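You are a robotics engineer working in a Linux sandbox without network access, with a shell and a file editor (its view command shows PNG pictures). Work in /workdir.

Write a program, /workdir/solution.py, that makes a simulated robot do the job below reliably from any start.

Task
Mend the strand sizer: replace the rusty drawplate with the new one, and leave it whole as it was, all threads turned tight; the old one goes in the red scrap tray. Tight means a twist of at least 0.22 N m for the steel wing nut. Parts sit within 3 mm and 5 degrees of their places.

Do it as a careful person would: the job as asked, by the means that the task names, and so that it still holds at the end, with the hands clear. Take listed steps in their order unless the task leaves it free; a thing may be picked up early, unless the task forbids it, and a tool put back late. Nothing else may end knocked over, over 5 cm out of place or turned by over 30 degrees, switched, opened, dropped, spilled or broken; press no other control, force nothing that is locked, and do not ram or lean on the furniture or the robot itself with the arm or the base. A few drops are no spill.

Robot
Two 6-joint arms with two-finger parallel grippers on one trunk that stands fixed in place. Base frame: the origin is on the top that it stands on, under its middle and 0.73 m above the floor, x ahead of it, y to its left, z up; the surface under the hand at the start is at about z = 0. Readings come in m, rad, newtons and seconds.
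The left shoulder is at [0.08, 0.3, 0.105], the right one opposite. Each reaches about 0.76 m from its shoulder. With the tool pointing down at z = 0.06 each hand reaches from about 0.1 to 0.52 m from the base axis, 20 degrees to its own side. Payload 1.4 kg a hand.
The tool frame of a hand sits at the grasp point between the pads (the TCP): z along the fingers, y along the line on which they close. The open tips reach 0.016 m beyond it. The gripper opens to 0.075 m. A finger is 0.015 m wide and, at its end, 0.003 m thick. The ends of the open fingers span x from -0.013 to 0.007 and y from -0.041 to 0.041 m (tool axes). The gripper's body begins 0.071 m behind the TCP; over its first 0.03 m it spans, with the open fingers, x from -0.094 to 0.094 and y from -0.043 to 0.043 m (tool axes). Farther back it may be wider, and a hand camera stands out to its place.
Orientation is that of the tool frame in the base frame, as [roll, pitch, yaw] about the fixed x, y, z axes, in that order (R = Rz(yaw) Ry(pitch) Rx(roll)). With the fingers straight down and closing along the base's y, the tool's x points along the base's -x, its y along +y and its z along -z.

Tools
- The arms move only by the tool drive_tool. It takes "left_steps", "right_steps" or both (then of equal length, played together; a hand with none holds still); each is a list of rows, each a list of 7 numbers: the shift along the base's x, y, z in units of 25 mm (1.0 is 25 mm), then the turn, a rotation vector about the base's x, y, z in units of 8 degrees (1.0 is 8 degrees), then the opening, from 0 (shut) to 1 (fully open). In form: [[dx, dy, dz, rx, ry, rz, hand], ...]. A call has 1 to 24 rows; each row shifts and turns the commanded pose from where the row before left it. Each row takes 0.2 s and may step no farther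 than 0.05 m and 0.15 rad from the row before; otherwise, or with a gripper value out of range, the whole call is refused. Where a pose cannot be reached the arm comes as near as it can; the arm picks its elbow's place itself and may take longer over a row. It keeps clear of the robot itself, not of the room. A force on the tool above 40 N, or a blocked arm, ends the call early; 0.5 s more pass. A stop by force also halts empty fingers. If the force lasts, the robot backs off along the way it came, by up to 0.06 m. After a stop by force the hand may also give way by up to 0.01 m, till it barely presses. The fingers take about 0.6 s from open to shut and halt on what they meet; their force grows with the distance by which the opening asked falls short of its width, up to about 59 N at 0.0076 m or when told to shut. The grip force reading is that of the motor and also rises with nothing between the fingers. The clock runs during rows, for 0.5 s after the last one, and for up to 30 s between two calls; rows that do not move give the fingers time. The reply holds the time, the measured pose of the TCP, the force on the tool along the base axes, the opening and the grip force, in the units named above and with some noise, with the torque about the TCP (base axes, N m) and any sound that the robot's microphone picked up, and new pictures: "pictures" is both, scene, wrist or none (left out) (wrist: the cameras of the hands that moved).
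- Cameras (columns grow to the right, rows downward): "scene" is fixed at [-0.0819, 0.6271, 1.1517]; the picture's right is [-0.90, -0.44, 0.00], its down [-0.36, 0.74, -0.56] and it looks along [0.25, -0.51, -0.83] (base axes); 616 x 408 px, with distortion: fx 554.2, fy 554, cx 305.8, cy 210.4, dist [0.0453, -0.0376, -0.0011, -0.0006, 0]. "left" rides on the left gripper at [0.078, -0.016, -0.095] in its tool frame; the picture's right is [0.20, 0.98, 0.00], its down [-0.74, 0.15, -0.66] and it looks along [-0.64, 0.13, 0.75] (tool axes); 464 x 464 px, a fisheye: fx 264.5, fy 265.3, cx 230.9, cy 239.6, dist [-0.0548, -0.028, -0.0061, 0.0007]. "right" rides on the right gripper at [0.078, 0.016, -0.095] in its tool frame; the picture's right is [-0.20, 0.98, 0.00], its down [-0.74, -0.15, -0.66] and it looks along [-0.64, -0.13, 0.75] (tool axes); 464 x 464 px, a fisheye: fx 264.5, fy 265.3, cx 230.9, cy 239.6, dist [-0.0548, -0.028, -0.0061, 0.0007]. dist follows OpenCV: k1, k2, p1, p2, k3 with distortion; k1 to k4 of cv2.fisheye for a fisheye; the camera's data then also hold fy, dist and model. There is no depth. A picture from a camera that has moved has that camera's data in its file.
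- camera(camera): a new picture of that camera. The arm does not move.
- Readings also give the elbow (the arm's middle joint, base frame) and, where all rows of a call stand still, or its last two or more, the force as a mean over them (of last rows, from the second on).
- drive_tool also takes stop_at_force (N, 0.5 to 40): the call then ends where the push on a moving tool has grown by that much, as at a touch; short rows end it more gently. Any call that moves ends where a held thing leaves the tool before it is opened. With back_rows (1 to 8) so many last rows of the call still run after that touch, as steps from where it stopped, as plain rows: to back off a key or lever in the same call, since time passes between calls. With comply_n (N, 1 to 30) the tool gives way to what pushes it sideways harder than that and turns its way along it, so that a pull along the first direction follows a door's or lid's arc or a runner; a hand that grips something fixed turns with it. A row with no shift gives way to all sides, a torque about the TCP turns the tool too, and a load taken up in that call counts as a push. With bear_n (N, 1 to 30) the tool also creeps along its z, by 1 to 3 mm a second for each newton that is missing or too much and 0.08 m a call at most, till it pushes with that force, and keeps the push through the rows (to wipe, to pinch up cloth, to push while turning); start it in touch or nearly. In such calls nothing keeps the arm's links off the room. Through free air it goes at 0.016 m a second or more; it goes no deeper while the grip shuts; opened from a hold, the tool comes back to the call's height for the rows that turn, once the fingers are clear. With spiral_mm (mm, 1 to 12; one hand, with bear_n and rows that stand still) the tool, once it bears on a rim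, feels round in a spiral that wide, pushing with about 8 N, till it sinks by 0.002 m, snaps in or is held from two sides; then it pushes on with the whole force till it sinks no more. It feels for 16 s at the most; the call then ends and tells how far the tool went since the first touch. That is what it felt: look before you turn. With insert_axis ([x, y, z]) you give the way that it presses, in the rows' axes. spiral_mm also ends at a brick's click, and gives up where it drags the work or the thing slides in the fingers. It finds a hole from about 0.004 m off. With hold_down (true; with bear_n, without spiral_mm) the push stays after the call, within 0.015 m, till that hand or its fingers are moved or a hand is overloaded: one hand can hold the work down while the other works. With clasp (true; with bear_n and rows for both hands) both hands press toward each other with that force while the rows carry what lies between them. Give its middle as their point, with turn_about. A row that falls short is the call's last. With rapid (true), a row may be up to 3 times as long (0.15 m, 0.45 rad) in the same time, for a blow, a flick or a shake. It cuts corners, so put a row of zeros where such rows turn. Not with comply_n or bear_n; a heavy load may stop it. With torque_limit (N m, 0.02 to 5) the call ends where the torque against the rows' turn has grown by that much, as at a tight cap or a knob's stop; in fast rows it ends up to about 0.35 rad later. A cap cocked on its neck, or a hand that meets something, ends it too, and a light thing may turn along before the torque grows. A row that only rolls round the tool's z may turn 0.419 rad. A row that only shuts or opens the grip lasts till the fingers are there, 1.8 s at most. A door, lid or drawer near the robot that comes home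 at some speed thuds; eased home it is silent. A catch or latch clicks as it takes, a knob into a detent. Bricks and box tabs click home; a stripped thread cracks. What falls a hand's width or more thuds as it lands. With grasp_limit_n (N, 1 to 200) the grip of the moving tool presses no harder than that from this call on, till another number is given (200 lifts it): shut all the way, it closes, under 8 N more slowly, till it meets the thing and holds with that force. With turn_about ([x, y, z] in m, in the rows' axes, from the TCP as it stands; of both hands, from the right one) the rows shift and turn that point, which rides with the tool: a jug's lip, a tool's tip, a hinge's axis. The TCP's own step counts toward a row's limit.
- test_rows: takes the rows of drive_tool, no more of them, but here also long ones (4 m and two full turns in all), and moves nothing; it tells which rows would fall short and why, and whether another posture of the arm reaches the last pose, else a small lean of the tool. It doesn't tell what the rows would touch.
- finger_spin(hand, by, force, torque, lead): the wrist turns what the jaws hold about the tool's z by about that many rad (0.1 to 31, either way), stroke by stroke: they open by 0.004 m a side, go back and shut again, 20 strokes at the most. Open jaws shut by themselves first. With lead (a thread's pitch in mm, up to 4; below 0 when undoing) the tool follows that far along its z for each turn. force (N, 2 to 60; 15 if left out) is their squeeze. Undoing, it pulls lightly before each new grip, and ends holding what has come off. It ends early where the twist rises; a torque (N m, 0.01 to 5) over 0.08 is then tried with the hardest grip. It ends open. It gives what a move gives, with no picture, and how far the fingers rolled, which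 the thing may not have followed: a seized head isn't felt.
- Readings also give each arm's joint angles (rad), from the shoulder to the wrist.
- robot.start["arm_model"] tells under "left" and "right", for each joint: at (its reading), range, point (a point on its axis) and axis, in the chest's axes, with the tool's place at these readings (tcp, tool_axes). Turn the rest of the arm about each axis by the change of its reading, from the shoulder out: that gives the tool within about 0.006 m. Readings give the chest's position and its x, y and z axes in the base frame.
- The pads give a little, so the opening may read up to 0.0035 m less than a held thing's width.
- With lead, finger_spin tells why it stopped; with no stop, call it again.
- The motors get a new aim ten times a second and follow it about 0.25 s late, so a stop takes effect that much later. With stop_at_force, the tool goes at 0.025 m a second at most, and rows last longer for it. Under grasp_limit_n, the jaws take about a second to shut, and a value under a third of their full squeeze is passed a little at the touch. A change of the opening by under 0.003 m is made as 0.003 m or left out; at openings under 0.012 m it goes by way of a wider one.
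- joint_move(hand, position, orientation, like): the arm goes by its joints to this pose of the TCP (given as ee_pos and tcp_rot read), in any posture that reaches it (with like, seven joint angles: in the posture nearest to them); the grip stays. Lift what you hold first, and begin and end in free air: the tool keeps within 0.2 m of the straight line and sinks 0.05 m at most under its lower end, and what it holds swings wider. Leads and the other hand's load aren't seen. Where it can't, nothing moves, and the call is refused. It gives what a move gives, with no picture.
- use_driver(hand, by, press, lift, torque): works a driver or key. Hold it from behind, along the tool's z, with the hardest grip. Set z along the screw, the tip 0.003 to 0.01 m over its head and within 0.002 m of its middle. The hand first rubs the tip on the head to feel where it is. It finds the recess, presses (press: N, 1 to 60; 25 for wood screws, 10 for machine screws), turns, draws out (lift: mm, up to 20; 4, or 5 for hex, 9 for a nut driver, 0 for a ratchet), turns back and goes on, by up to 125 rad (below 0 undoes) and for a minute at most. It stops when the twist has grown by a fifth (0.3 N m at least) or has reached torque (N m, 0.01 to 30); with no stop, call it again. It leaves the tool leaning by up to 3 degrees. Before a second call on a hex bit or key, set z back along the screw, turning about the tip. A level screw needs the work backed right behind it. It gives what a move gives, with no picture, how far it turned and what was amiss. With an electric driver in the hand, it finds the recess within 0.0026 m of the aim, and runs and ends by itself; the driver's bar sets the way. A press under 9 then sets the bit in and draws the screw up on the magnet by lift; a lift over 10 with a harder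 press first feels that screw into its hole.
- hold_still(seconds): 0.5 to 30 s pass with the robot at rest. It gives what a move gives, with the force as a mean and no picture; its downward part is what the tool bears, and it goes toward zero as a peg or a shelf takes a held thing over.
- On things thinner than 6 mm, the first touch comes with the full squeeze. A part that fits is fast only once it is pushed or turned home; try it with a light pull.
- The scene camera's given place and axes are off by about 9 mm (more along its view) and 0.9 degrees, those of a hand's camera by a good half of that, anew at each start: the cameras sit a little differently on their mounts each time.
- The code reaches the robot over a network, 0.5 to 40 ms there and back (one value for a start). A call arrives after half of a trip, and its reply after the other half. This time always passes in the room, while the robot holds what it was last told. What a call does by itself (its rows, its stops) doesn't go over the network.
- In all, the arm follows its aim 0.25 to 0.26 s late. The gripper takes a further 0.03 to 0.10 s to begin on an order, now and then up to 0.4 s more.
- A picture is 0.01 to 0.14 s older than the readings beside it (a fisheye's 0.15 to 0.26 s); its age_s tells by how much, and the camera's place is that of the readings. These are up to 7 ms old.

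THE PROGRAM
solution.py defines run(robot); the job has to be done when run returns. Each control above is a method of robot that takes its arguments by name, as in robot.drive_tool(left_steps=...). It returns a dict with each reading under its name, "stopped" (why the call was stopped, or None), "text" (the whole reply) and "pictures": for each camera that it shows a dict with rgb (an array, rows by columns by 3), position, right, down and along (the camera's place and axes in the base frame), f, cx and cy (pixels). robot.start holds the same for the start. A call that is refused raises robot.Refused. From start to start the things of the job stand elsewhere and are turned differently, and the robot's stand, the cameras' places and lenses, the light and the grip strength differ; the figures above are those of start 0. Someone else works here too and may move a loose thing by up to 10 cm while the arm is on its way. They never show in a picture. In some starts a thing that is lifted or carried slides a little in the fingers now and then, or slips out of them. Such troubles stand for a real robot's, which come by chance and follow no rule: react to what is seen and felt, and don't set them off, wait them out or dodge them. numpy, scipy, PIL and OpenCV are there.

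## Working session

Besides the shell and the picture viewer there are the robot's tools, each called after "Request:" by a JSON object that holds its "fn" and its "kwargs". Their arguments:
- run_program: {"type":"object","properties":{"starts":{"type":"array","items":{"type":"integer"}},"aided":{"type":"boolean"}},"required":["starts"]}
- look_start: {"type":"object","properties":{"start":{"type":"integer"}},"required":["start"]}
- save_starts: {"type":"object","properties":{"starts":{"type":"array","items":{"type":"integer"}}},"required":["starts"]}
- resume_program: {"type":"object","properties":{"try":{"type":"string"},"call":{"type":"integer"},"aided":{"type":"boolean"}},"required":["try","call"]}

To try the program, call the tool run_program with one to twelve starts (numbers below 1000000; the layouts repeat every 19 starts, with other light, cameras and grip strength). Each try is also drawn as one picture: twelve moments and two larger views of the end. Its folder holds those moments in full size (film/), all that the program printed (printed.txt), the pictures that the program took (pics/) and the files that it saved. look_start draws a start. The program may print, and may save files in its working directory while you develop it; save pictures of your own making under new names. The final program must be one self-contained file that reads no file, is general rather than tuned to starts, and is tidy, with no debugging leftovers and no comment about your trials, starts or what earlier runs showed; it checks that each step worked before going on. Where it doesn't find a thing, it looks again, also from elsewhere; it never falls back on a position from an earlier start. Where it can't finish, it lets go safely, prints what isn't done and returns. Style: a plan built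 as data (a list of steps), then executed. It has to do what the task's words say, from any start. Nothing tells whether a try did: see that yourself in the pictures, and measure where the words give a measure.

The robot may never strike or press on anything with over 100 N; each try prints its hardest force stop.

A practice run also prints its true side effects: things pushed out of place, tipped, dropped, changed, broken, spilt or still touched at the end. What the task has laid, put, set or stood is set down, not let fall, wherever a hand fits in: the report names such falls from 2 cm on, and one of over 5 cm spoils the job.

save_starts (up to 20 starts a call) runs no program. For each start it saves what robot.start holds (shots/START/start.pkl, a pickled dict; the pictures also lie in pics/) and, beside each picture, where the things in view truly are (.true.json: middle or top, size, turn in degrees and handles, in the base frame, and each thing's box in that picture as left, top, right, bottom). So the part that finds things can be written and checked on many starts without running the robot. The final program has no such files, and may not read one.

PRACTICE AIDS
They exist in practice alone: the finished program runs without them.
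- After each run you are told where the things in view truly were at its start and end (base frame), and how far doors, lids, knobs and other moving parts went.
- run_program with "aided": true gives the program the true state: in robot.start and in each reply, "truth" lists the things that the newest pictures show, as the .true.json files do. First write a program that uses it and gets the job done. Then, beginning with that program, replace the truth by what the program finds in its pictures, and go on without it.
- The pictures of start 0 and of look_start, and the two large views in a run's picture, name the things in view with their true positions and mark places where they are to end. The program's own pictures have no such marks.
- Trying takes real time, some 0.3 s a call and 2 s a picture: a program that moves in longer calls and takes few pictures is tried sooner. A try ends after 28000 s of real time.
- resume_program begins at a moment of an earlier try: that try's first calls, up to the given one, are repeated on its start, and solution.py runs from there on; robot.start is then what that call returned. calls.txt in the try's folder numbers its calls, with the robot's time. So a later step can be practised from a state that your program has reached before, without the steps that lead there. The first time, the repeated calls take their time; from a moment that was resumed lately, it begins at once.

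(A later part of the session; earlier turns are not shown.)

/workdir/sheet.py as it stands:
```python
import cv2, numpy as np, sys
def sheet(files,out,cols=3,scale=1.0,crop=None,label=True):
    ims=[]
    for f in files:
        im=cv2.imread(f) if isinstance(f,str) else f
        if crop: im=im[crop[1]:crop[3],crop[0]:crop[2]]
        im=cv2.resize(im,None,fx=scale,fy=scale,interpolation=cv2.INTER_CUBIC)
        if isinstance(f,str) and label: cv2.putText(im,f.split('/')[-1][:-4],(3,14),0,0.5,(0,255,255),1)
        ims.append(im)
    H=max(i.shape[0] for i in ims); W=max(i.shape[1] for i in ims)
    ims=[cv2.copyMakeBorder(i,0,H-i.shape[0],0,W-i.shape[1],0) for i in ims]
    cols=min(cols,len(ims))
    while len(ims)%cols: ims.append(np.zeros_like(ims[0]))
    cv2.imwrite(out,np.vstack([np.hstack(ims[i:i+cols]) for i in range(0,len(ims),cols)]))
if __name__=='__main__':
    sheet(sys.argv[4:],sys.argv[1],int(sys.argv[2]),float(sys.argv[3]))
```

```bash
cd /workdir && cat src/d_things.py; ls runs/046_start223 | head -50
```

```text
from c_view import *  # dev


# ---------------------------------------------------------------- the things of the job (mm)
# The sizer's frame serves as the room's: its origin is on the bench under the sizer's middle, y runs along the
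# clamp bar to the left, z up. A loose part's origin is the middle of its underside.

STUD_Y, STUD_TOP, POST_TOP, THREAD_TOP, PITCH = 74 * MM, 125 * MM, 80 * MM, 117.5 * MM, 1.25 * MM
TIP = 15.5 * MM


def chamfered(x, y, z, cut):
    return box(both(x), both(y - cut), (z,)) + box(both(x - cut), both(y), (z,))


def placed(pieces, place):
    return [(carry(place, np.array(corners) * MM) / MM, colour) for corners, colour in pieces]


FRAME = [(box(both(44.8), both(124.9), (1.5, 22.2)), "wood")]
FRAME += [(box(both(16.8), (47 * s, 91.7 * s), (22.2, 80)), "wood") for s in (-1, 1)]
STUDS = [(drum(4, (80, 122), 74 * s, 12) + drum(2.7, (125,), 74 * s, 12), "steel") for s in (-1, 1)]
BAR = [(box(both(17), both(91.9), (0, 16)), "green")]
COLLAR = [(drum(11, (0, 14.2)), "brass")]
WING = [(8, 3.4), (10.9, 2.9), (17.2, 5.7), (24.5, 16.2), (21.3, 22.9), (13.7, 20.7), (8, 10)]
NUT = [(drum(9.45, (0, 11.3)), "steel")]
NUT += [([(r * s, y, z) for r, z in WING for y in both(1.5)], "steel") for s in (-1, 1)]
OLD_PLATE, NEW_PLATE = ([(box(both(1.5), both(55), (0, 55)), colour)] for colour in ("rust", "steel"))
# A plate's holes lie in this strip, and grow wider toward its y.
HOLES = np.array(box([0], np.arange(-40, 41), np.arange(23, 33))) * MM
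# Standing on wood, the new plate mirrors it: only its top edge stands out.
NEW_PLATE_STANDING = Shape((box(both(1.5), both(55), (54.9, 55)), "grey"),
                           (box(both(1.5), both(55), (0, 54.9)), "wood"))
RACK = [(box(both(24.9), both(75), (0, 5)), "wood")]
RACK += [(box((2 * s, 13.8 * s), both(57.7), (5, 20.5)), "wood") for s in (-1, 1)]
RACKED = pose(EZ * 6 * MM)
TRAY = [(box(both(58), both(83), (0, 4)), "red")]
TRAY += [(box((57 * s, 60 * s), both(84), (0, 30)), "red") for s in (-1, 1)]
TRAY += [(box(both(60), (82 * s, 85 * s), (0, 30)), "red") for s in (-1, 1)]
TRAY_HULL = [(chamfered(57.7, 83, 1, 7) + chamfered(60.1, 84.6, 28, 7), "red")]
# The leaflet stands like a tent. It is given a berth at its ends, and more at its ridge, where the wrist passes.
LEAFLET_FOOT = np.array([96.5, 210]) * MM
LEAFLET = [(box(both(96.5), both(210), [0]) + box([0], both(210), [268]), "grey")]
LEAFLET_BERTH = [(box(both(max(96.5 - 0.36 * z, 55)), both(235 + z / 5), (z, z + 30)), "grey")
                 for z in range(0, 270, 30)]
ROBOT = [(drum(48, (0, 70)), "black"), (drum(26, (70, 600)), "black")]
ROBOT += [(box((15, 105), (255 * s, 345 * s), (0, 240)), "black") for s in (-1, 1)]
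ROBOT += [(box((22, 98), (198 * s, 402 * s), (0, 5)), "black") for s in (-1, 1)]

# A finger's cross-sections in the tool's frame: z, x from, x to, y from, y to.
FINGER = np.array([(15.4, -6.7, 5.1, 0, 2.9), (-10.7, -29.2, 5.1, 0.6, 7.35), (-54.4, -61.6, 5.5, 3.6, 25.1)])
PALM = Shape((box((-90, 15), both(75), (-130, -50)), "black"))


def finger_cuts(gap, side, sections=FINGER):
    return [box((a, b), side * (gap / MM / 2 + np.array([c, d])), (z,)) for z, a, b, c, d in sections]


def fingers(gap):
    cuts = [finger_cuts(gap, side) for side in (-1, 1)]
    return Shape(*[(finger[k] + finger[k + 1], "black") for finger in cuts for k in (0, 1)])


def finger_edges(gap):
    """Points along the edges of the fingers' ends."""
    return np.vstack([np.linspace(*finger_cuts(gap, side)[:2], 20).reshape(-1, 3) for side in (-1, 1)]) * MM


def hand_points(gap):
    """Points all over the hand, in the tool's frame: the fingers with a wide berth, its body, wrist and camera."""
    points = []
    for t in np.linspace(0, 1, 9):
        ys = gap / MM / 2 + np.array([3.6 * t, 2.9 + 24 * t])
        points += box(np.linspace(-6.7 - 87.3 * t, 5.3, 2 + int(4 * t)), (*ys, *-ys), (15.4 - 81.4 * t,))
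    points += box(np.linspace(-94, 7, 6), np.linspace(-50, 50, 6), (-66,))
    points += box((-94, -44, 7), (-50, 0, 50), np.arange(-100, -230, -30))
    points += box((35, 62, 92), (-30, 0, 30), (-82, -115))
    return np.array(points) * MM


class Thing:
    """Something on the bench: its shape, how it looks, the room that it is given, and its pose if that is known."""

    def __init__(self, name, pieces, place=None, looks=None, berth=None):
        self.name, self.pieces, self.place, self.colour = name, pieces, place, pieces[0][1]
        self.shape, self.looks, self.berth = (Shape(*(solid or pieces)) for solid in (pieces, looks, berth))
        self.low, self.high = (np.array([edge(corners, axis=0) for corners, _ in self.berth.pieces]) * MM
                               for edge in (np.min, np.max))
        self.size, self.middle = self.high.max(0) - self.low.min(0), (self.high.max(0) + self.low.min(0)) / 2
        # A nut mirrors what is round it and has thin wings: less of it shows, and only at the right turn.
        self.likeness, self.wobble = (0.42, np.arange(-20, 21, 10) * DEG) if pieces is NUT else (0.6, [0])

    def distance(self, points):
        """How far points are from the boxes round the thing's pieces."""
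        inside = carry(inv(self.place), points)[..., None, :]
        return np.linalg.norm(inside - inside.clip(self.low, self.high), axis=-1).min(-1)

    def doubt(self, place, shift, turn, rise, tip=0.2 * DEG):
        """The doubt of a pose on a level top, in the thing's own frame."""
        return moved_doubt(pose(self.middle, inv(place)), spread([shift, shift, rise], [tip, tip, turn]))

    def laid(self, turn):
        """The pose in which the thing, turned like this, touches a level top with its middle over the origin."""
        corners = carry(pose(turn=turn), self.shape.corners - self.middle)
        return pose(-EZ * corners[:, 2].min(), turn) @ pose(-self.middle)


class Grasp:
    """The tool's pose in a part's frame, and the part's width there.

    A makeshift grasp only serves to set up a part that lies turned as `lay` tells.
    """

    def __init__(self, tool, width, makeshift=0.0, spare=21 * MM, lay=np.eye(3)):
        self.tool, self.width, self.makeshift, self.lay = tool, width, makeshift, lay
        self.opening = min(width + spare, 0.075)


class Part(Thing):
    """A part that belongs at `home`, sinks to `seat` by its weight, and is free once its underside is above `entry`.

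    `rests` are the ways in which it can lie: a turn, and after how many degrees round the vertical it looks the same.
    `pinches` are for a part that lies anyhow: the line on which the fingers close, a point on it, the width there,
    and how far the fingertips go beyond that line.
    """

    def __init__(self, name, pieces, bores, home, entry, grasps, rests, pinches):
        super().__init__(name, pieces, pose(home), pieces + bores)
        self.home, self.entry, self.grasps, self.rests, self.pinches = pose(home), entry, grasps, rests, pinches
        self.seat, self.mounted, self.fell, self.last_place = self.home, True, False, self.home
        self.tried, self.tries = [], 0
        self.round, self.thin = self.size.max() < 0.06, self.size.min() < 0.005
        corners = self.shape.corners
        self.points = np.linspace(corners, corners * (1, -1, 1), 1 if self.round else 15).reshape(-1, 3)

    last_known = property(lambda self: carry(self.last_place, self.middle))

    def lowest(self, place):
        return carry(place, self.shape.corners)[:, 2].min()

    def off_seat(self):
        """How far the part is from its seat, whichever way round it is."""
        middle = np.linalg.norm(carry(self.place, self.middle) - carry(self.seat, self.middle))
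        turn = slant(self.place) if self.round else max(slant(self.place), abs(self.place[1, 0]))
        return middle + turn * self.size.max() / 2

    def makeshifts(self):
        """Grasps from above for the part as it lies."""
        down = -self.place[2, :3]
        for rank, (across, at, width, deepest) in enumerate(self.pinches):
            along, shorts = unit(down - across * (across @ down)), np.linspace(0, max(deepest, 2), 4)
            for y, pitch, short in product((-across, across), (0, -15, 15, -30, 30, -40, 40), shorts):
                z = rot(across * pitch * DEG) @ along
                tool = pose(at + z * ((deepest - short) * MM - TIP), np.column_stack([np.cross(y, z), y, z]))
                if z @ down > 0.72 and not self.shape.holds(carry(tool, finger_edges((width + 1) * MM))).any():
                    for spare in (21, 9):
                        cost = 2 + 0.6 * rank + 0.01 * abs(pitch) + 0.3 * short + 0.04 * (21 - spare)
                        yield Grasp(tool, width * MM, cost, spare * MM, self.place[:3, :3])


def grasps_across(hold, width):
    """Grasps across a long part: at its middle or a little aside, upright or leaning along it."""
    return [Grasp(downward((0, -way * aside * MM, hold), way * np.pi / 2, lean * DEG, way * np.pi / 2), width)
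            for way in (-1, 1) for aside in (0, 15) for lean in (-10, -5, 0, 5, 10, 15)]


def nut(name, y):
    grasps = [Grasp(downward(EZ * 19.5 * MM, yaw), 19 * MM) for yaw in (0, np.pi)]
    rests = [(np.eye(3), 180), (rot(EX * 121 * DEG), 360)]
    rests += [(rot(EX * 90 * DEG) @ rot(EZ * roll * DEG), 360) for roll in (-19, 0, 19)]
    pinches = [(EZ, EZ * 5.6 * MM, 11.3, -0.5), (EY, EZ * 5.6 * MM, 19, 2), (EX, EZ * 16.2 * MM, 49, 8)]
    part = Part(name, NUT, [(drum(4.1, (-0.1, 11.4)), "black")], (0, y, 110 * MM), STUD_TOP, grasps, rests, pinches)
    part.place, part.seat = part.home @ spin(np.pi / 2), pose((0, y, THREAD_TOP))
    return part


def collar(name, y):
    grasps = [Grasp(downward(EZ * 18.5 * MM, yaw * DEG), 21.4 * MM) for yaw in range(0, 360, 30)]
    rests = [(np.eye(3), 1), (rot(EX * 90 * DEG), 180)]
    pinches = [(EZ, EZ * 7.1 * MM, 14.2, -0.5), (EX, EZ * 7.1 * MM, 21.4, 6)]
    return Part(name, COLLAR, [], (0, y, 96 * MM), STUD_TOP, grasps, rests, pinches)


def bar(name):
    bores = [(drum(4.7, (-0.1, 16.1), y), "black") for y in both(74)]
    rests = [(np.eye(3), 180), (rot(EY * 90 * DEG), 180)]
    pinches = [(across, np.array([0, y, 8]) * MM, width, depth)
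               for y in (0, -30, 30) for across, width, depth in ((EX, 34, 5), (EZ, 16, 0))]
    return Part(name, BAR, bores, (0, 0, POST_TOP), STUD_TOP, grasps_across(19.5 * MM, 34 * MM), rests, pinches)


def plate(name, pieces, asides):
    rests = [(np.eye(3), 180), (rot(EY * 90 * DEG), 180)]
    pinches = [(EZ, np.array([0, y, 27.5]) * MM, 55, 4.5) for y in asides]
    return Part(name, pieces, [], (0, 0, 24.3 * MM), POST_TOP, grasps_across(50 * MM, 3 * MM), rests, pinches)
calls.txt
end.pkl
film
film.png
log.pkl
out.txt
pics
printed.txt
solution.py
v0316.jpg
v0318.jpg
v0320.jpg
v0323.jpg
v0325.jpg
v0327.jpg
v0336.jpg
v0348.jpg
v0353.jpg
v0358.jpg
v0364.jpg
v0369.jpg
v0374.jpg
v0390.jpg
v0412.jpg
v0426.jpg
v0434.jpg
v0441.jpg
v0448.jpg
v0457.jpg
v0467.jpg
v0481.jpg
v0484.jpg
v0487.jpg
v0489.jpg
v0571.jpg
v0578.jpg
v0584.jpg
v0587.jpg
v0590.jpg
v0592.jpg
v0595.jpg
v0599.jpg
v0602.jpg
v0610.jpg
v0614.jpg
v0616.jpg
v0625.jpg
v0627.jpg
v0631.jpg
v0634.jpg
```

```bash
cd /workdir && cat src/f_bench.py | sed -n 1,420p
```

```text
from e_arm import *  # dev


# ---------------------------------------------------------------- what is known of the bench

def on_top(shift, turn, rise=0.3 * MM):
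    """The doubt of a thing that stands on a level top."""
    return spread([shift, shift, rise], [0.2 * DEG, 0.2 * DEG, turn])


def at_cells(cells, points):
    """The values of a map of the bench under these points."""
    index = np.round((points[..., :2] + SPAN) / CELL).astype(int).clip(0, len(cells) - 1)
    return cells[index[..., 1], index[..., 0]]


def plain_cells(view):
    """The cells that show nothing but the bench's plain top, and those that show the brighter paper of the leaflet."""
    level, tinted = cv2.GaussianBlur(view.rgb.mean(2), (0, 0), 1.0), np.linalg.norm(view.tint, axis=2)
    near = view.overhead(level * (tinted < 0.13))[np.linalg.norm(GRID, axis=2) < 0.2]
    if (near > 60).sum() < 200:
        return np.zeros((2, *GRID.shape[:2]), bool)
    level /= np.median(near[near > 60])
    ripple = cv2.morphologyEx(level, cv2.MORPH_GRADIENT, np.ones((3, 3), np.uint8))
    masks = (tinted < 0.13) & (level > 0.6) & (level < 1.3) & (ripple < 0.14), (tinted < 0.25) & (level > 1.2)
    close = np.linalg.norm(GRID - view.pose[:3, 3], axis=2) < 2.2 * view.pose[2, 3]
    bare, paper = (view.overhead(mask.astype(np.uint8)) * close for mask in masks)
    return cv2.morphologyEx(bare, cv2.MORPH_OPEN, np.ones((9, 9), np.uint8)) > 0, paper > 0


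def patches(view, mask, height):
    """The patches of a mask, laid on a level plane: the middle, the long axis (as y) and the sides of each."""
    flat = cv2.morphologyEx(view.overhead(mask, height), cv2.MORPH_CLOSE, np.ones((3, 3), np.uint8))
    for contour in cv2.findContours(flat, cv2.RETR_EXTERNAL, cv2.CHAIN_APPROX_SIMPLE)[0]:
        middle, sides, angle = cv2.minAreaRect(contour)
        yaw = wrap(angle * DEG + (sides[0] > sides[1]) * np.pi / 2, np.pi)
        yield pose([*(np.array(middle) * CELL - SPAN), 0]) @ spin(yaw), (np.sort(sides) + 1) * CELL


def match(view, shape, seen, doubt, others, wide):
    """Fit a shape near a pose in the camera's frame. On a small shape, edges are sought close by only."""
    reaches = (8, 5, 3, 2, 1.5) if np.ptp(shape.corners, axis=0).max() > 0.06 else (4, 3, 2, 1.5)
    start = seen @ search([(view, seen, others)], shape, doubt) if wide else seen
    return Fit(view, shape, start, doubt, others, reaches)


def sighting(view, shape, place, doubt, others, wide=False):
    """Fit a shape near a pose on the bench. The fit's `found` is the pose at which it is seen."""
    seen = inv(view.pose) @ place
    doubt = doubt + moved_doubt(inv(seen), view.doubt)
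    fit = match(view, shape, seen, doubt, view.among(others), wide)
    fit.found = view.pose @ fit.place
    return fit


def best_of(fits, least):
    good = (fit for fit in fits if fit.match >= least and fit.firm >= least / 2 and fit.count >= 15)
    return max(good, key=lambda fit: fit.match, default=None)


def spot(view, shape, colour, height, size, others=(), least=0.6):
    """Look for a shape anywhere in a picture, starting from the patches of a colour that have about this size."""
    guesses = [(abs(np.log(sides / size)).sum(), place) for place, sides in patches(view, view.coloured(colour), height)
               if 0.45 * size[1] < sides[1] < 1.6 * size[1] + 0.02 and 0.4 * size[0] < sides[0] < 2.5 * size[0] + 0.02
               and not any(other.colour == colour and other.distance(place[:3, 3]) < 8 * MM for other in others)]
    return best_of((sighting(view, shape, place, on_top(4 * MM + 0.05 * size[1], 6 * DEG), others, wide=True)
                    for _, place in sorted(guesses, key=lambda guess: guess[0])[:3]), least)


class Bench:
    """Where the things are, in the sizer's frame, and which cells of the bench were seen bare."""

    def __init__(self):
        self.sizer, self.robot = Thing("sizer", FRAME + STUDS), Thing("robot", ROBOT, pose())
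        self.tray, self.rack = Thing("scrap tray", TRAY, looks=TRAY_HULL), Thing("plate rack", RACK)
        self.leaflet = Thing("leaflet", LEAFLET, berth=LEAFLET_BERTH)
        parts = [nut("right wing nut", -STUD_Y), nut("left wing nut", STUD_Y), collar("right collar", -STUD_Y),
                 collar("left collar", STUD_Y), bar("clamp bar"), plate("rusty plate", OLD_PLATE, (0, -25, 25)),
                 plate("new plate", NEW_PLATE, (-38, 38, 0))]
        self.parts = {part.name: part for part in parts}
        self.new = self.parts["new plate"]
        self.new.place, self.new.mounted, self.racked = None, False, True
        self.bare, self.shunned = np.zeros(GRID.shape[:2], bool), []

    def things(self, *but):
        """The things whose places are known. None is, till the sizer is found."""
        things = [self.sizer, self.tray, self.rack, self.leaflet, *self.parts.values()] * (self.sizer.place is not None)
        return [thing for thing in things if thing.place is not None and thing not in but]

    def forget(self, part):
        """From now on, a part's place is not known. Tells the one that it had."""
        part.last_place, part.place, part.mounted = part.place, None, False
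        self.racked &= part is not self.new
        return part.last_place

    def landmark(self):
        """The sizer with the parts on it that cannot turn, as one shape, and all other things."""
        fixed = [part for part in self.parts.values() if part.mounted and part.pieces is not NUT]
        pieces = [piece for part in fixed for piece in placed(part.pieces, part.place)]
        return Shape(*self.sizer.pieces, *pieces), self.things(self.sizer, *fixed)

    def ahead(self, points):
        """How far points lie ahead of the robot's middle."""
        return carry(inv(self.robot.place), points)[..., 0]

    def clearances(self, points, *but):
        """How close each point comes to the things on the bench."""
        return np.min([thing.distance(points) for thing in [self.robot, *self.things()] if thing not in but], axis=0)

    def clearance(self, points, *but):
        return self.clearances(points, *but).min()

    def charted(self):
        """The cells of which it is known what stands there."""
        near = [thing.distance(GRID + EZ * thing.low[0, 2]) < 30 * MM
                for thing in self.things() if thing.place[2, 3] < 0.01]
        return np.any([cv2.dilate(self.bare.astype(np.uint8), np.ones((5, 5), np.uint8)), *near], axis=0)

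    def elbow_room(self, reserved):
        """How far each cell is from all that is not bare bench, or too close to a loose part."""
        free = self.bare & (self.robot.distance(GRID) > 15 * MM)
        for at in self.shunned:
            free &= np.linalg.norm(GRID - at, axis=2) > 0.03
        for thing in self.things() + reserved:
            if thing.place[2, 3] < 0.01:
                free &= thing.distance(GRID) > (30 * MM if isinstance(thing, Part) else 5 * MM)
        return cv2.distanceTransform(free.astype(np.uint8), cv2.DIST_L2, 5) * CELL

    # ---- seeing

    @staticmethod
    def know_fingers(arm, view):
        """Learn from the fingers in a picture how the camera sits on the hand."""
        hand, doubt = arm.expect(arm.hand_at)
        fit = match(view, fingers(arm.gap), hand, doubt, [(PALM, hand)], np.trace(doubt[:3, :3]) > (2 * MM) ** 2)
        if fit.match > 0.6:
            arm.learn(arm.hand_at, fit)

    def look(self, arm, just_gripped=False):
        """Take a hand picture, and learn from it where the hand is and how it holds its load."""
        view = arm.picture()
        if arm.gap > 0.07:
            self.know_fingers(arm, view)
        view.blinds = [(fingers(arm.gap), arm.hand), (PALM, arm.hand)]
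        view.pose, view.doubt = arm.expect(arm.camera_at)
        if arm.load:
            self.feel_plate(arm, view, just_gripped) if arm.load.thin else self.feel(arm, view)
            view.blinds.append((arm.load.shape, arm.hand @ arm.held))
        if self.sizer.place is not None:
            self.locate(arm, view)
            self.bare |= plain_cells(view)[0]
        return view

    def locate(self, arm, view):
        shape, others = self.landmark()
        unsure = np.trace(view.doubt[:3, :3]) > (4 * MM) ** 2
        for wide in (True,) if unsure else (False, True):
            fit = sighting(view, shape, pose(), spread(0.5 * MM, 0.2 * DEG), others, wide)
            located = fit.match > 0.6 and fit.count > 80
            view.located = located  # dev
            if located:
                arm.learn(lambda state: inv(arm.camera_at(state)), fit)
                view.pose, view.doubt = arm.expect(arm.camera_at)
            if located or len(fit.outline.points) < 100:
                return

    def feel(self, arm, view):
        """See how the load sits in the fingers: as it did, or a little aside, or else slid down and swung."""
        part, seen = arm.load, arm.hand @ arm.held
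        others = view.among(self.things())
        for slid, (along, down, swing) in enumerate([(0.7, 0.25, 0.7), (1.5, 0.5, 1), (1.5, 4, 6)]):
            doubt = spread(np.array([along, 0.4, down]) * MM, np.array([0.5, swing, 4 if part.round else 0.7]) * DEG)
            doubt = moved_doubt(pose(turn=inv(arm.held)), doubt)
            fit = best_of((match(view, part.shape, seen @ spin(turn), doubt, others, slid) for turn in part.wobble),
                          part.likeness)
            view.felt = fit is not None and (slid or np.linalg.norm((fit.place - seen)[:3, 3]) < 1.6 * MM)  # dev
            if fit and (slid or np.linalg.norm((fit.place - seen)[:3, 3]) < 1.6 * MM):
                arm.held = inv(arm.hand) @ fit.place
                return

    def feel_plate(self, arm, view, just_gripped):
        """A held plate shows only its edge, and a slide looks much like a shift sideways. So the first picture tells
        how it sits between the pads, and later on it can only have slid or swung in its own plane."""
        shape, others = self.looks(arm.load, arm.tool @ arm.held), view.among(self.things())

        def fit(shift, turn, wide, swing=0):
            held = pose(turn=rot(EY * swing * DEG)) @ arm.held
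            doubt = moved_doubt(inv(held), spread(np.array(shift) * MM, np.array(turn) * DEG))
            return match(view, shape, arm.hand @ held, doubt, others, wide)

        if just_gripped:
            least, fits = 50, [fit((1.5, 0.6, 0.3), (0.8, 0.5, 0.8), True)]
        else:
            still = fit((0.3, 0.05, 0.3), (0.08, 0.3, 0.08), False)
            least, swings = max(1.7 * still.count, 90), (0, -18, 18, -36, 36) if still.match < 0.6 else ()
            fits = [fit((1.5, 0.05, 4), (0.08, 6, 0.08), True, swing) for swing in swings]
        best = max(fits, key=lambda fit: fit.count, default=None)
        view.felt = (0 if just_gripped else still.count, [fit.count for fit in fits])  # dev
        if best and best.count > least:
            arm.held = inv(arm.hand) @ best.place

    def find_leaflet(self, views):
        """Find the foot of the standing leaflet: a strip of paper with bare bench before it and at its ends."""
        tally = sum(paper * 1.0 - bare for bare, paper in map(plain_cells, views)).clip(-1, 1).astype(np.float32)
        best, (depth, width) = 1.2, LEAFLET_FOOT
        reach = np.arange(-104, 105) * CELL
        for yaw in np.arange(0, 360, 3) * DEG:
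            x, y, _ = np.moveaxis(carry(spin(-yaw), np.stack(np.meshgrid(reach, reach, [0]), -1)[:, :, 0]), -1, 0)
            foot = (abs(y) < width) & (abs(x - 0.02) < 0.02)
            rim = (abs(y) < width + 0.03) & (abs(x - 0.005) < 0.035) & ~foot
            score = cv2.filter2D(tally, -1, foot / foot.sum() - rim / rim.sum(), borderType=cv2.BORDER_CONSTANT)
            if score.max() > best:
                best = score.max()
                self.leaflet.place = pose(GRID.reshape(-1, 3)[score.argmax()]) @ spin(yaw) @ pose(EX * depth)

    def looks(self, thing, place):
        return NEW_PLATE_STANDING if thing is self.new and abs(place[2, 0]) < 0.3 else thing.looks

    def outfit(self, thing):
        """What to look for to find a thing, and what else is about: the rack and its plate count as one."""
        if self.racked and thing in (self.rack, self.new):
            return self.rack, Shape(*RACK, *placed(NEW_PLATE_STANDING.pieces, RACKED)), self.things(self.rack, self.new)
        return thing, self.looks(thing, thing.place), self.things(thing)

    def note(self, thing, fit):
        if fit:
            thing.place = upright(fit.found) if slant(fit.found) < 3 * DEG else fit.found
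            if thing.pieces is NUT and abs(thing.lowest(thing.place)) < 6 * MM:
                # A nut hardly shows how far off it is, but it lies on the bench.
                ray = carry(thing.place, thing.middle) - fit.outline.view.pose[:3, 3]
                thing.place = shifted(thing.place, -ray * thing.lowest(thing.place) / ray[2])
            if self.racked and thing is self.rack:
                turned = self.new.place is not None and self.new.place[:3, 0] @ thing.place[:3, 0] < 0
                self.new.place = thing.place @ RACKED @ spin(np.pi * turned)
        return fit is not None

    def follow(self, view, thing):
        """Look for a thing about where it was."""
        thing, shape, others = self.outfit(thing)
        for wide in (False, True):
            doubt = thing.doubt(thing.place, *((8 * MM, 6 * DEG, 3 * MM) if wide else (2 * MM, 2 * DEG, MM)))
            fits = (sighting(view, shape, thing.place @ spin(turn), doubt, others, wide) for turn in thing.wobble)
            if self.note(thing, best_of(fits, thing.likeness)):
                return True
        return False

    def hidden(self, view, part):
        """Whether other things stand between the camera and most of a part."""
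        seen, bare = (len(Outline(view, part.shape, inv(view.pose) @ part.place, view.among(things)).points)
                      for things in (self.things(self.rack, part), []))
        return seen < bare / 2

    def hemmed_in(self, part):
        return not part.mounted and self.clearance(carry(part.place, part.points), part) < 25 * MM

    def find(self, views, thing):
        """Look for a thing anywhere in some pictures."""
        thing, shape, others = self.outfit(thing)
        height, size = 0.6 * thing.size[2], np.sort(thing.size[:2])
        fits = (spot(view, shape, thing.colour, height, size, others, 0.4) for view in views)
        fits = [fit for fit in fits if fit and fit.match > 0.6 and fit.count > 90]
        return self.note(thing, max(fits, key=lambda fit: fit.firm * fit.match * fit.count, default=None))

    def seated(self, view, part, seat, play=0.5 * MM):
        """Whether a part is seen to sit in a seat, which leaves it some play to slide along and to lean."""
        doubt = spread([0.5 * MM, play, 2 * MM], np.array([1.5, 1.3 + 0.4 * play / MM, 1]) * DEG)
        shape = self.looks(part, seat) if part.thin else part.shape
        leeway = (2.7 * MM + 0.7 * play, 2 * MM + 3 * play, 3 * MM)
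        fits = [sighting(view, shape, seat, doubt, self.things(part), wide) for wide in (False, True)]
        fits = [fit for fit in fits if fit.match > 0.7 and fit.count > 25
                and (abs(carry(inv(seat) @ fit.found, part.points) - part.points) < leeway).all()]
        return self.note(part, max(fits, key=lambda fit: fit.match, default=None))

    def follow_nut(self, view, part):
        """See how a nut stands on its stud."""
        doubt, places = on_top(0.3 * MM, 5 * DEG, 2 * MM), [part.place @ spin(turn * DEG) for turn in range(0, 180, 10)]
        fit = best_of((sighting(view, part.shape, place, doubt, self.things(part)) for place in places), part.likeness)
        if fit:
            part.place = pose([*part.home[:2, 3], fit.found[2, 3]], upright(fit.found))
        return fit is not None

    # ---- looking for a part that has slipped or was moved

    def expected(self, view, solid):
        """What each second pixel should show, if the things were these solids: the point, how far it is, and its
        colour (-1 for the bench)."""
        pixels = np.stack(np.meshgrid(*[np.arange(0, count, 2.0) for count in view.size]), axis=-1)
        things = view.blinds + [(solid(thing), inv(view.pose) @ thing.place) for thing in (self.robot, *self.things())]
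        rays = view.rays(pixels.reshape(-1, 2))
        depth, colour = np.hstack([cast(things, some) for some in np.array_split(rays, 12)])
        ways = rays @ view.pose[:3, :3].T
        floor = view.pose[2, 3] / np.maximum(-ways[:, 2], 1e-3)
        colour, depth = np.where(floor < depth, -1, colour), np.minimum(depth, floor)
        colour[~view.shows(pixels).ravel() | (-ways[:, 2] < 0.55)] = COLOURS.index("black")
        return [values.reshape(pixels.shape[:2] + values.shape[1:])
                for values in (view.pose[:3, 3] + ways * depth[:, None], depth, colour)]

    def oddities(self, view, part):
        """Where a picture shows something that could be this part, and no known thing: areas and points.
        Steel shows only by its edges, so it is not sought close to those of the leaflet."""
        steel = part.colour == "steel"
        points, depth, colour = self.expected(view, lambda thing: thing.berth if steel else thing.shape)

        def within(codes, margin):
            return cv2.erode(np.isin(colour, codes).astype(np.uint8), np.ones((margin, margin), np.uint8))

        others = [COLOURS.index(name) for name in ("wood", "green", "red") if name != part.colour]
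        if steel:
            grey = cv2.erode((np.linalg.norm(view.tint, axis=2) < 0.2).astype(np.uint8), np.ones((3, 3), np.uint8))
            edges = cv2.morphologyEx(np.log(view.smooth.mean(2) + 20), cv2.MORPH_GRADIENT, np.ones((3, 3), np.uint8))
            odd = grey[::2, ::2] * (((edges[::2, ::2] - 0.09) / 0.1).clip(0, 1) * within([-1], 5) + within(others, 3))
            odd *= (colour != -1) | at_cells(self.charted(), points)
        else:
            odd = view.coloured(part.colour)[::2, ::2] * within([-1, *others], 3)
        area = odd * (2 * depth / view.focal[0]) ** 2 * (abs(points) < 0.45).all(-1)
        points, area, found = points[area > 0], area[area > 0], []
        while len(area) and len(found) < 3:
            seeds = points[::1 + len(points) // 300]
            near = np.linalg.norm((seeds[:, None] - points)[..., :2], axis=2) < 0.6 * part.size.max()
            near = near[(near @ area).argmax()]
            middle = np.average(points[near], 0, area[near])
            found.append((area[near].sum(), np.r_[middle[:2], np.median(points[near, 2])]))
            points, area = points[~near], area[~near]
        return [(size, at) for size, at in found if size > (8 * MM) ** 2]

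    def tops(self, at, reach):
        """The heights of the level tops near a point on which something could lie."""
        around = at + np.array(box(*[(-reach, 0, reach)] * 2, [0]))
        heights = np.zeros(len(around))
        for thing in self.things(self.leaflet):
            inside = carry(inv(thing.place), around)[:, None, :2]
            under = ((inside > thing.low[:, :2]) & (inside < thing.high[:, :2])).all(2)
            under &= ((thing.high - thing.low)[:, :2].min(1) > 10 * MM) & (thing.place[2, 2] > 0.99)
            heights = np.maximum(heights, (under * (thing.high[:, 2] + thing.place[2, 3])).max(1))
        return np.unique(heights.round(3))

    def guesses(self, part, at):
        """The poses in which a part could lie near a point. Of those that look alike, it is the least turned one."""
        before = heading(part.last_place[:3, 1]) - np.pi / 2
        return [pose([*at[:2], height]) @ spin(before + (yaw - period / 2) * DEG) @ part.laid(turn)
                for height in self.tops(at, 0.08 * part.size.max() + 2 * MM)
                for turn, period in part.rests for yaw in range(0, period, 12)]

    def possible(self, part, place):
        """Whether a part at this pose would not be sunk into the bench or into another thing."""
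        points = carry(place, part.points)
        sunk = [thing.shape.holds(carry(inv(thing.place), points), 3 * MM) for thing in self.things(part, self.leaflet)]
        return part.lowest(place) > -6 * MM and np.any(sunk, axis=0).mean() < 0.15

    def identify(self, views, part, guesses):
        """Find out from close pictures whether a part lies near one of these poses."""
        step = max(part.size.max() / 40, MM)
        others = [thing for thing in self.things(part) if thing.distance(guesses[0][:3, 3]) < part.size.max()]
        shifts, ranking = np.array(box(*[np.arange(-10, 11) * step] * 2, [0])), []
        for guess in guesses if views else ():
            places = np.tile(guess, (len(shifts), 1, 1))
            places[:, :3, 3] += shifts
            lines = [Outline(view, part.looks, inv(view.pose) @ guess, view.among(others), 150) for view in views]
            score = sum((likeness(line, inv(line.view.pose) @ places, 1.5 * step / MM)
                         for line in lines if len(line.points) > 20), np.zeros(len(places))) / len(views)
            ranking.append((score.max(), places[score.argmax()]))
        best, found = 0, None
        for score, place in sorted(ranking, key=lambda guess: -guess[0])[:6 if part.round else 4]:
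            if not part.round:
                sights = [(view, inv(view.pose) @ place, view.among(others)) for view in views]
                doubt = part.doubt(place, 2 * step, 5 * DEG, 3 * step, 9 * DEG)
                place = place @ search(sights, part.looks, doubt, 7, 600)
            doubt = part.doubt(place, 1.5 * MM, 5 * DEG, MM, 2 * DEG)
            fits = [sighting(view, part.looks, place, doubt, self.things(part)) for view in views]
            seen = np.mean([min(fit.match, 3 * fit.firm) for fit in fits if len(fit.outline.points) > 20] or 0)
            print('      guess', round(score, 2), np.round([(fit.match, fit.firm, fit.count) for fit in fits], 2).tolist(), (place[:3, 3] / MM).round(), np.degrees(np.arccos(place[2, 2].clip(-1, 1))).round()) if DEBUG else 0  # dev
            fit = max(fits, key=lambda fit: fit.match * fit.count)
            if seen > 0.3 + 0.25 * part.likeness and seen + score > best and self.possible(part, fit.found):
                best, found = seen + score, fit
        self.last = best, found  # dev
        if self.note(part, found) and part.thin:
            self.tell_ends(views, part)
        return found is not None

    @staticmethod
    def tell_ends(views, plate):
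        """See from the holes in a plate's face which way round it lies."""
        lopsided = 0
        for view in views:
            pits = cv2.morphologyEx(np.log(view.smooth.mean(2) + 8), cv2.MORPH_BLACKHAT, np.ones((13, 13), np.uint8))
            lopsided += view.sample(pits, view.project(carry(inv(view.pose) @ plate.place, HOLES))) ** 2 @ HOLES[:, 1]
        print('      lopsided', lopsided)  # dev
        plate.place = plate.place @ spin(np.pi * (lopsided < 0))
DEBUG = False  # dev
```

```bash
cd /workdir && python3 sheet.py tmp/sh.jpg 3 1 runs/046_start223/v0481.jpg runs/046_start223/v0484.jpg runs/046_start223/v0578.jpg runs/046_start223/v0584.jpg runs/046_start223/v0595.jpg runs/046_start223/v0614.jpg; ls runs/047_start240/pics | wc -l; ls runs/047_start240/pics | head -100 | tr '\n' ' '
```

```text
172
000_left.json 000_left.png 000_right.json 000_right.png 000_scene.json 000_scene.png 006_scene.json 006_scene.png 010_left.json 010_left.png 013_left.json 013_left.png 016_left.json 016_left.png 022_right.json 022_right.png 025_right.json 025_right.png 029_right.json 029_right.png 034_right.json 034_right.png 037_right.json 037_right.png 100_right.json 100_right.png 107_right.json 107_right.png 115_right.json 115_right.png 123_left.json 123_left.png 126_left.json 126_left.png 184_left.json 184_left.png 188_left.json 188_left.png 195_left.json 195_left.png 199_left.json 199_left.png 203_left.json 203_left.png 209_left.json 209_left.png 212_left.json 212_left.png 220_left.json 220_left.png 226_right.json 226_right.png 228_right.json 228_right.png 233_right.json 233_right.png 236_right.json 236_right.png 243_right.json 243_right.png 247_right.json 247_right.png 251_right.json 251_right.png 255_right.json 255_right.png 261_right.json 261_right.png 269_right.json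 269_right.png 279_left.json 279_left.png 282_left.json 282_left.png 285_left.json 285_left.png 287_left.json 287_left.png 290_left.json 290_left.png 300_left.json 300_left.png 308_left.json 308_left.png 315_right.json 315_right.png 318_right.json 318_right.png 321_right.json 321_right.png 323_right.json 323_right.png 332_right.json 332_right.png 335_right.json 335_right.png 338_right.json 338_right.png 346_right.json 346_right.png 
```

View /workdir/tmp/sh.jpg

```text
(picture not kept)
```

```bash
cd /workdir && ls runs/047_start239/pics/*.png | xargs -n1 basename | head -40 | tr '\n' ' '; echo; sed -n 95,150p runs/047_start239/calls.txt | cut -c1-200; ls runs/047_start239/film
```

```text
000_left.png 000_right.png 000_scene.png 006_scene.png 010_left.png 012_left.png 016_left.png 022_right.png 025_right.png 027_right.png 034_right.png 036_right.png 100_right.png 124_right.png 142_right.png 149_right.png 156_right.png 159_right.png 216_right.png 234_right.png 241_right.png 264_right.png 266_right.png 271_right.png 311_right.png 318_right.png 335_right.png 338_right.png 341_right.png 381_right.png 388_right.png 413_right.png 415_right.png 420_right.png 431_right.png 438_right.png 467_right.png 469_right.png 472_right.png 474_right.png 
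95 199.0 s test_rows
96 199.2 s test_rows
97 204.6 s drive_tool
98 205.5 s drive_tool
99 206.8 s drive_tool
100 206.8 s camera
101 208.2 s drive_tool
102 209.2 s drive_tool
103 210.4 s drive_tool
104 212.0 s drive_tool
105 212.6 s test_rows
106 212.7 s test_rows
107 212.7 s test_rows
108 212.8 s test_rows
109 212.8 s test_rows
110 212.9 s test_rows
111 213.0 s test_rows
112 213.0 s test_rows
113 213.0 s test_rows
114 216.4 s test_rows
115 216.5 s test_rows
116 218.5 s drive_tool
117 218.5 s camera
118 219.8 s drive_tool
119 220.8 s drive_tool
120 221.9 s drive_tool
121 222.7 s drive_tool
122 224.0 s drive_tool
123 224.9 s drive_tool
124 224.9 s camera
125 225.4 s test_rows
126 225.8 s test_rows
127 227.2 s drive_tool
128 231.5 s drive_tool
129 232.4 s drive_tool
130 232.5 s camera
131 233.7 s drive_tool
132 235.3 s drive_tool
133 235.3 s camera
134 236.8 s drive_tool
135 241.3 s drive_tool
136 242.2 s drive_tool
137 243.9 s drive_tool
138 248.0 s drive_tool
139 249.4 s drive_tool
140 253.2 s drive_tool
141 257.5 s drive_tool
142 259.0 s drive_tool
143 262.8 s drive_tool
144 267.1 s drive_tool
145 268.6 s drive_tool
146 272.4 s drive_tool
147 276.7 s drive_tool
148 277.8 s drive_tool
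149 281.6 s drive_tool
150 285.8 s drive_tool
00_0s.png
01_37s.png
02_84s.png
03_129s.png
04_192s.png
05_272s.png
06_340s.png
07_470s.png
08_647s.png
09_804s.png
10_939s.png
11_1077s.pngxargs: basename: terminated by signal 13
```

```bash
cd /workdir && P=runs/047_start239/pics; python3 sheet.py tmp/sh.jpg 3 1 $P/100_right.png $P/124_right.png $P/142_right.png $P/149_right.png $P/156_right.png runs/047_start239/film/05_272s.png; grep -n camera runs/047_start239/calls.txt | sed -n 1,24p | tr '\n' ';'
```

```text
5:5 7.5 s camera;8:8 14.8 s camera;10:10 18.5 s camera;13:13 23.5 s camera;18:18 32.4 s camera;20:20 36.9 s camera;22:22 39.7 s camera;27:27 58.5 s camera;29:29 60.6 s camera;78:78 188.9 s camera;100:100 206.8 s camera;117:117 218.5 s camera;124:124 224.9 s camera;130:130 232.5 s camera;133:133 235.3 s camera;182:182 363.6 s camera;200:200 371.9 s camera;207:207 378.6 s camera;229:229 398.4 s camera;231:231 400.5 s camera;235:235 404.9 s camera;274:274 424.3 s camera;281:281 430.6 s camera;298:298 443.3 s camera;
```

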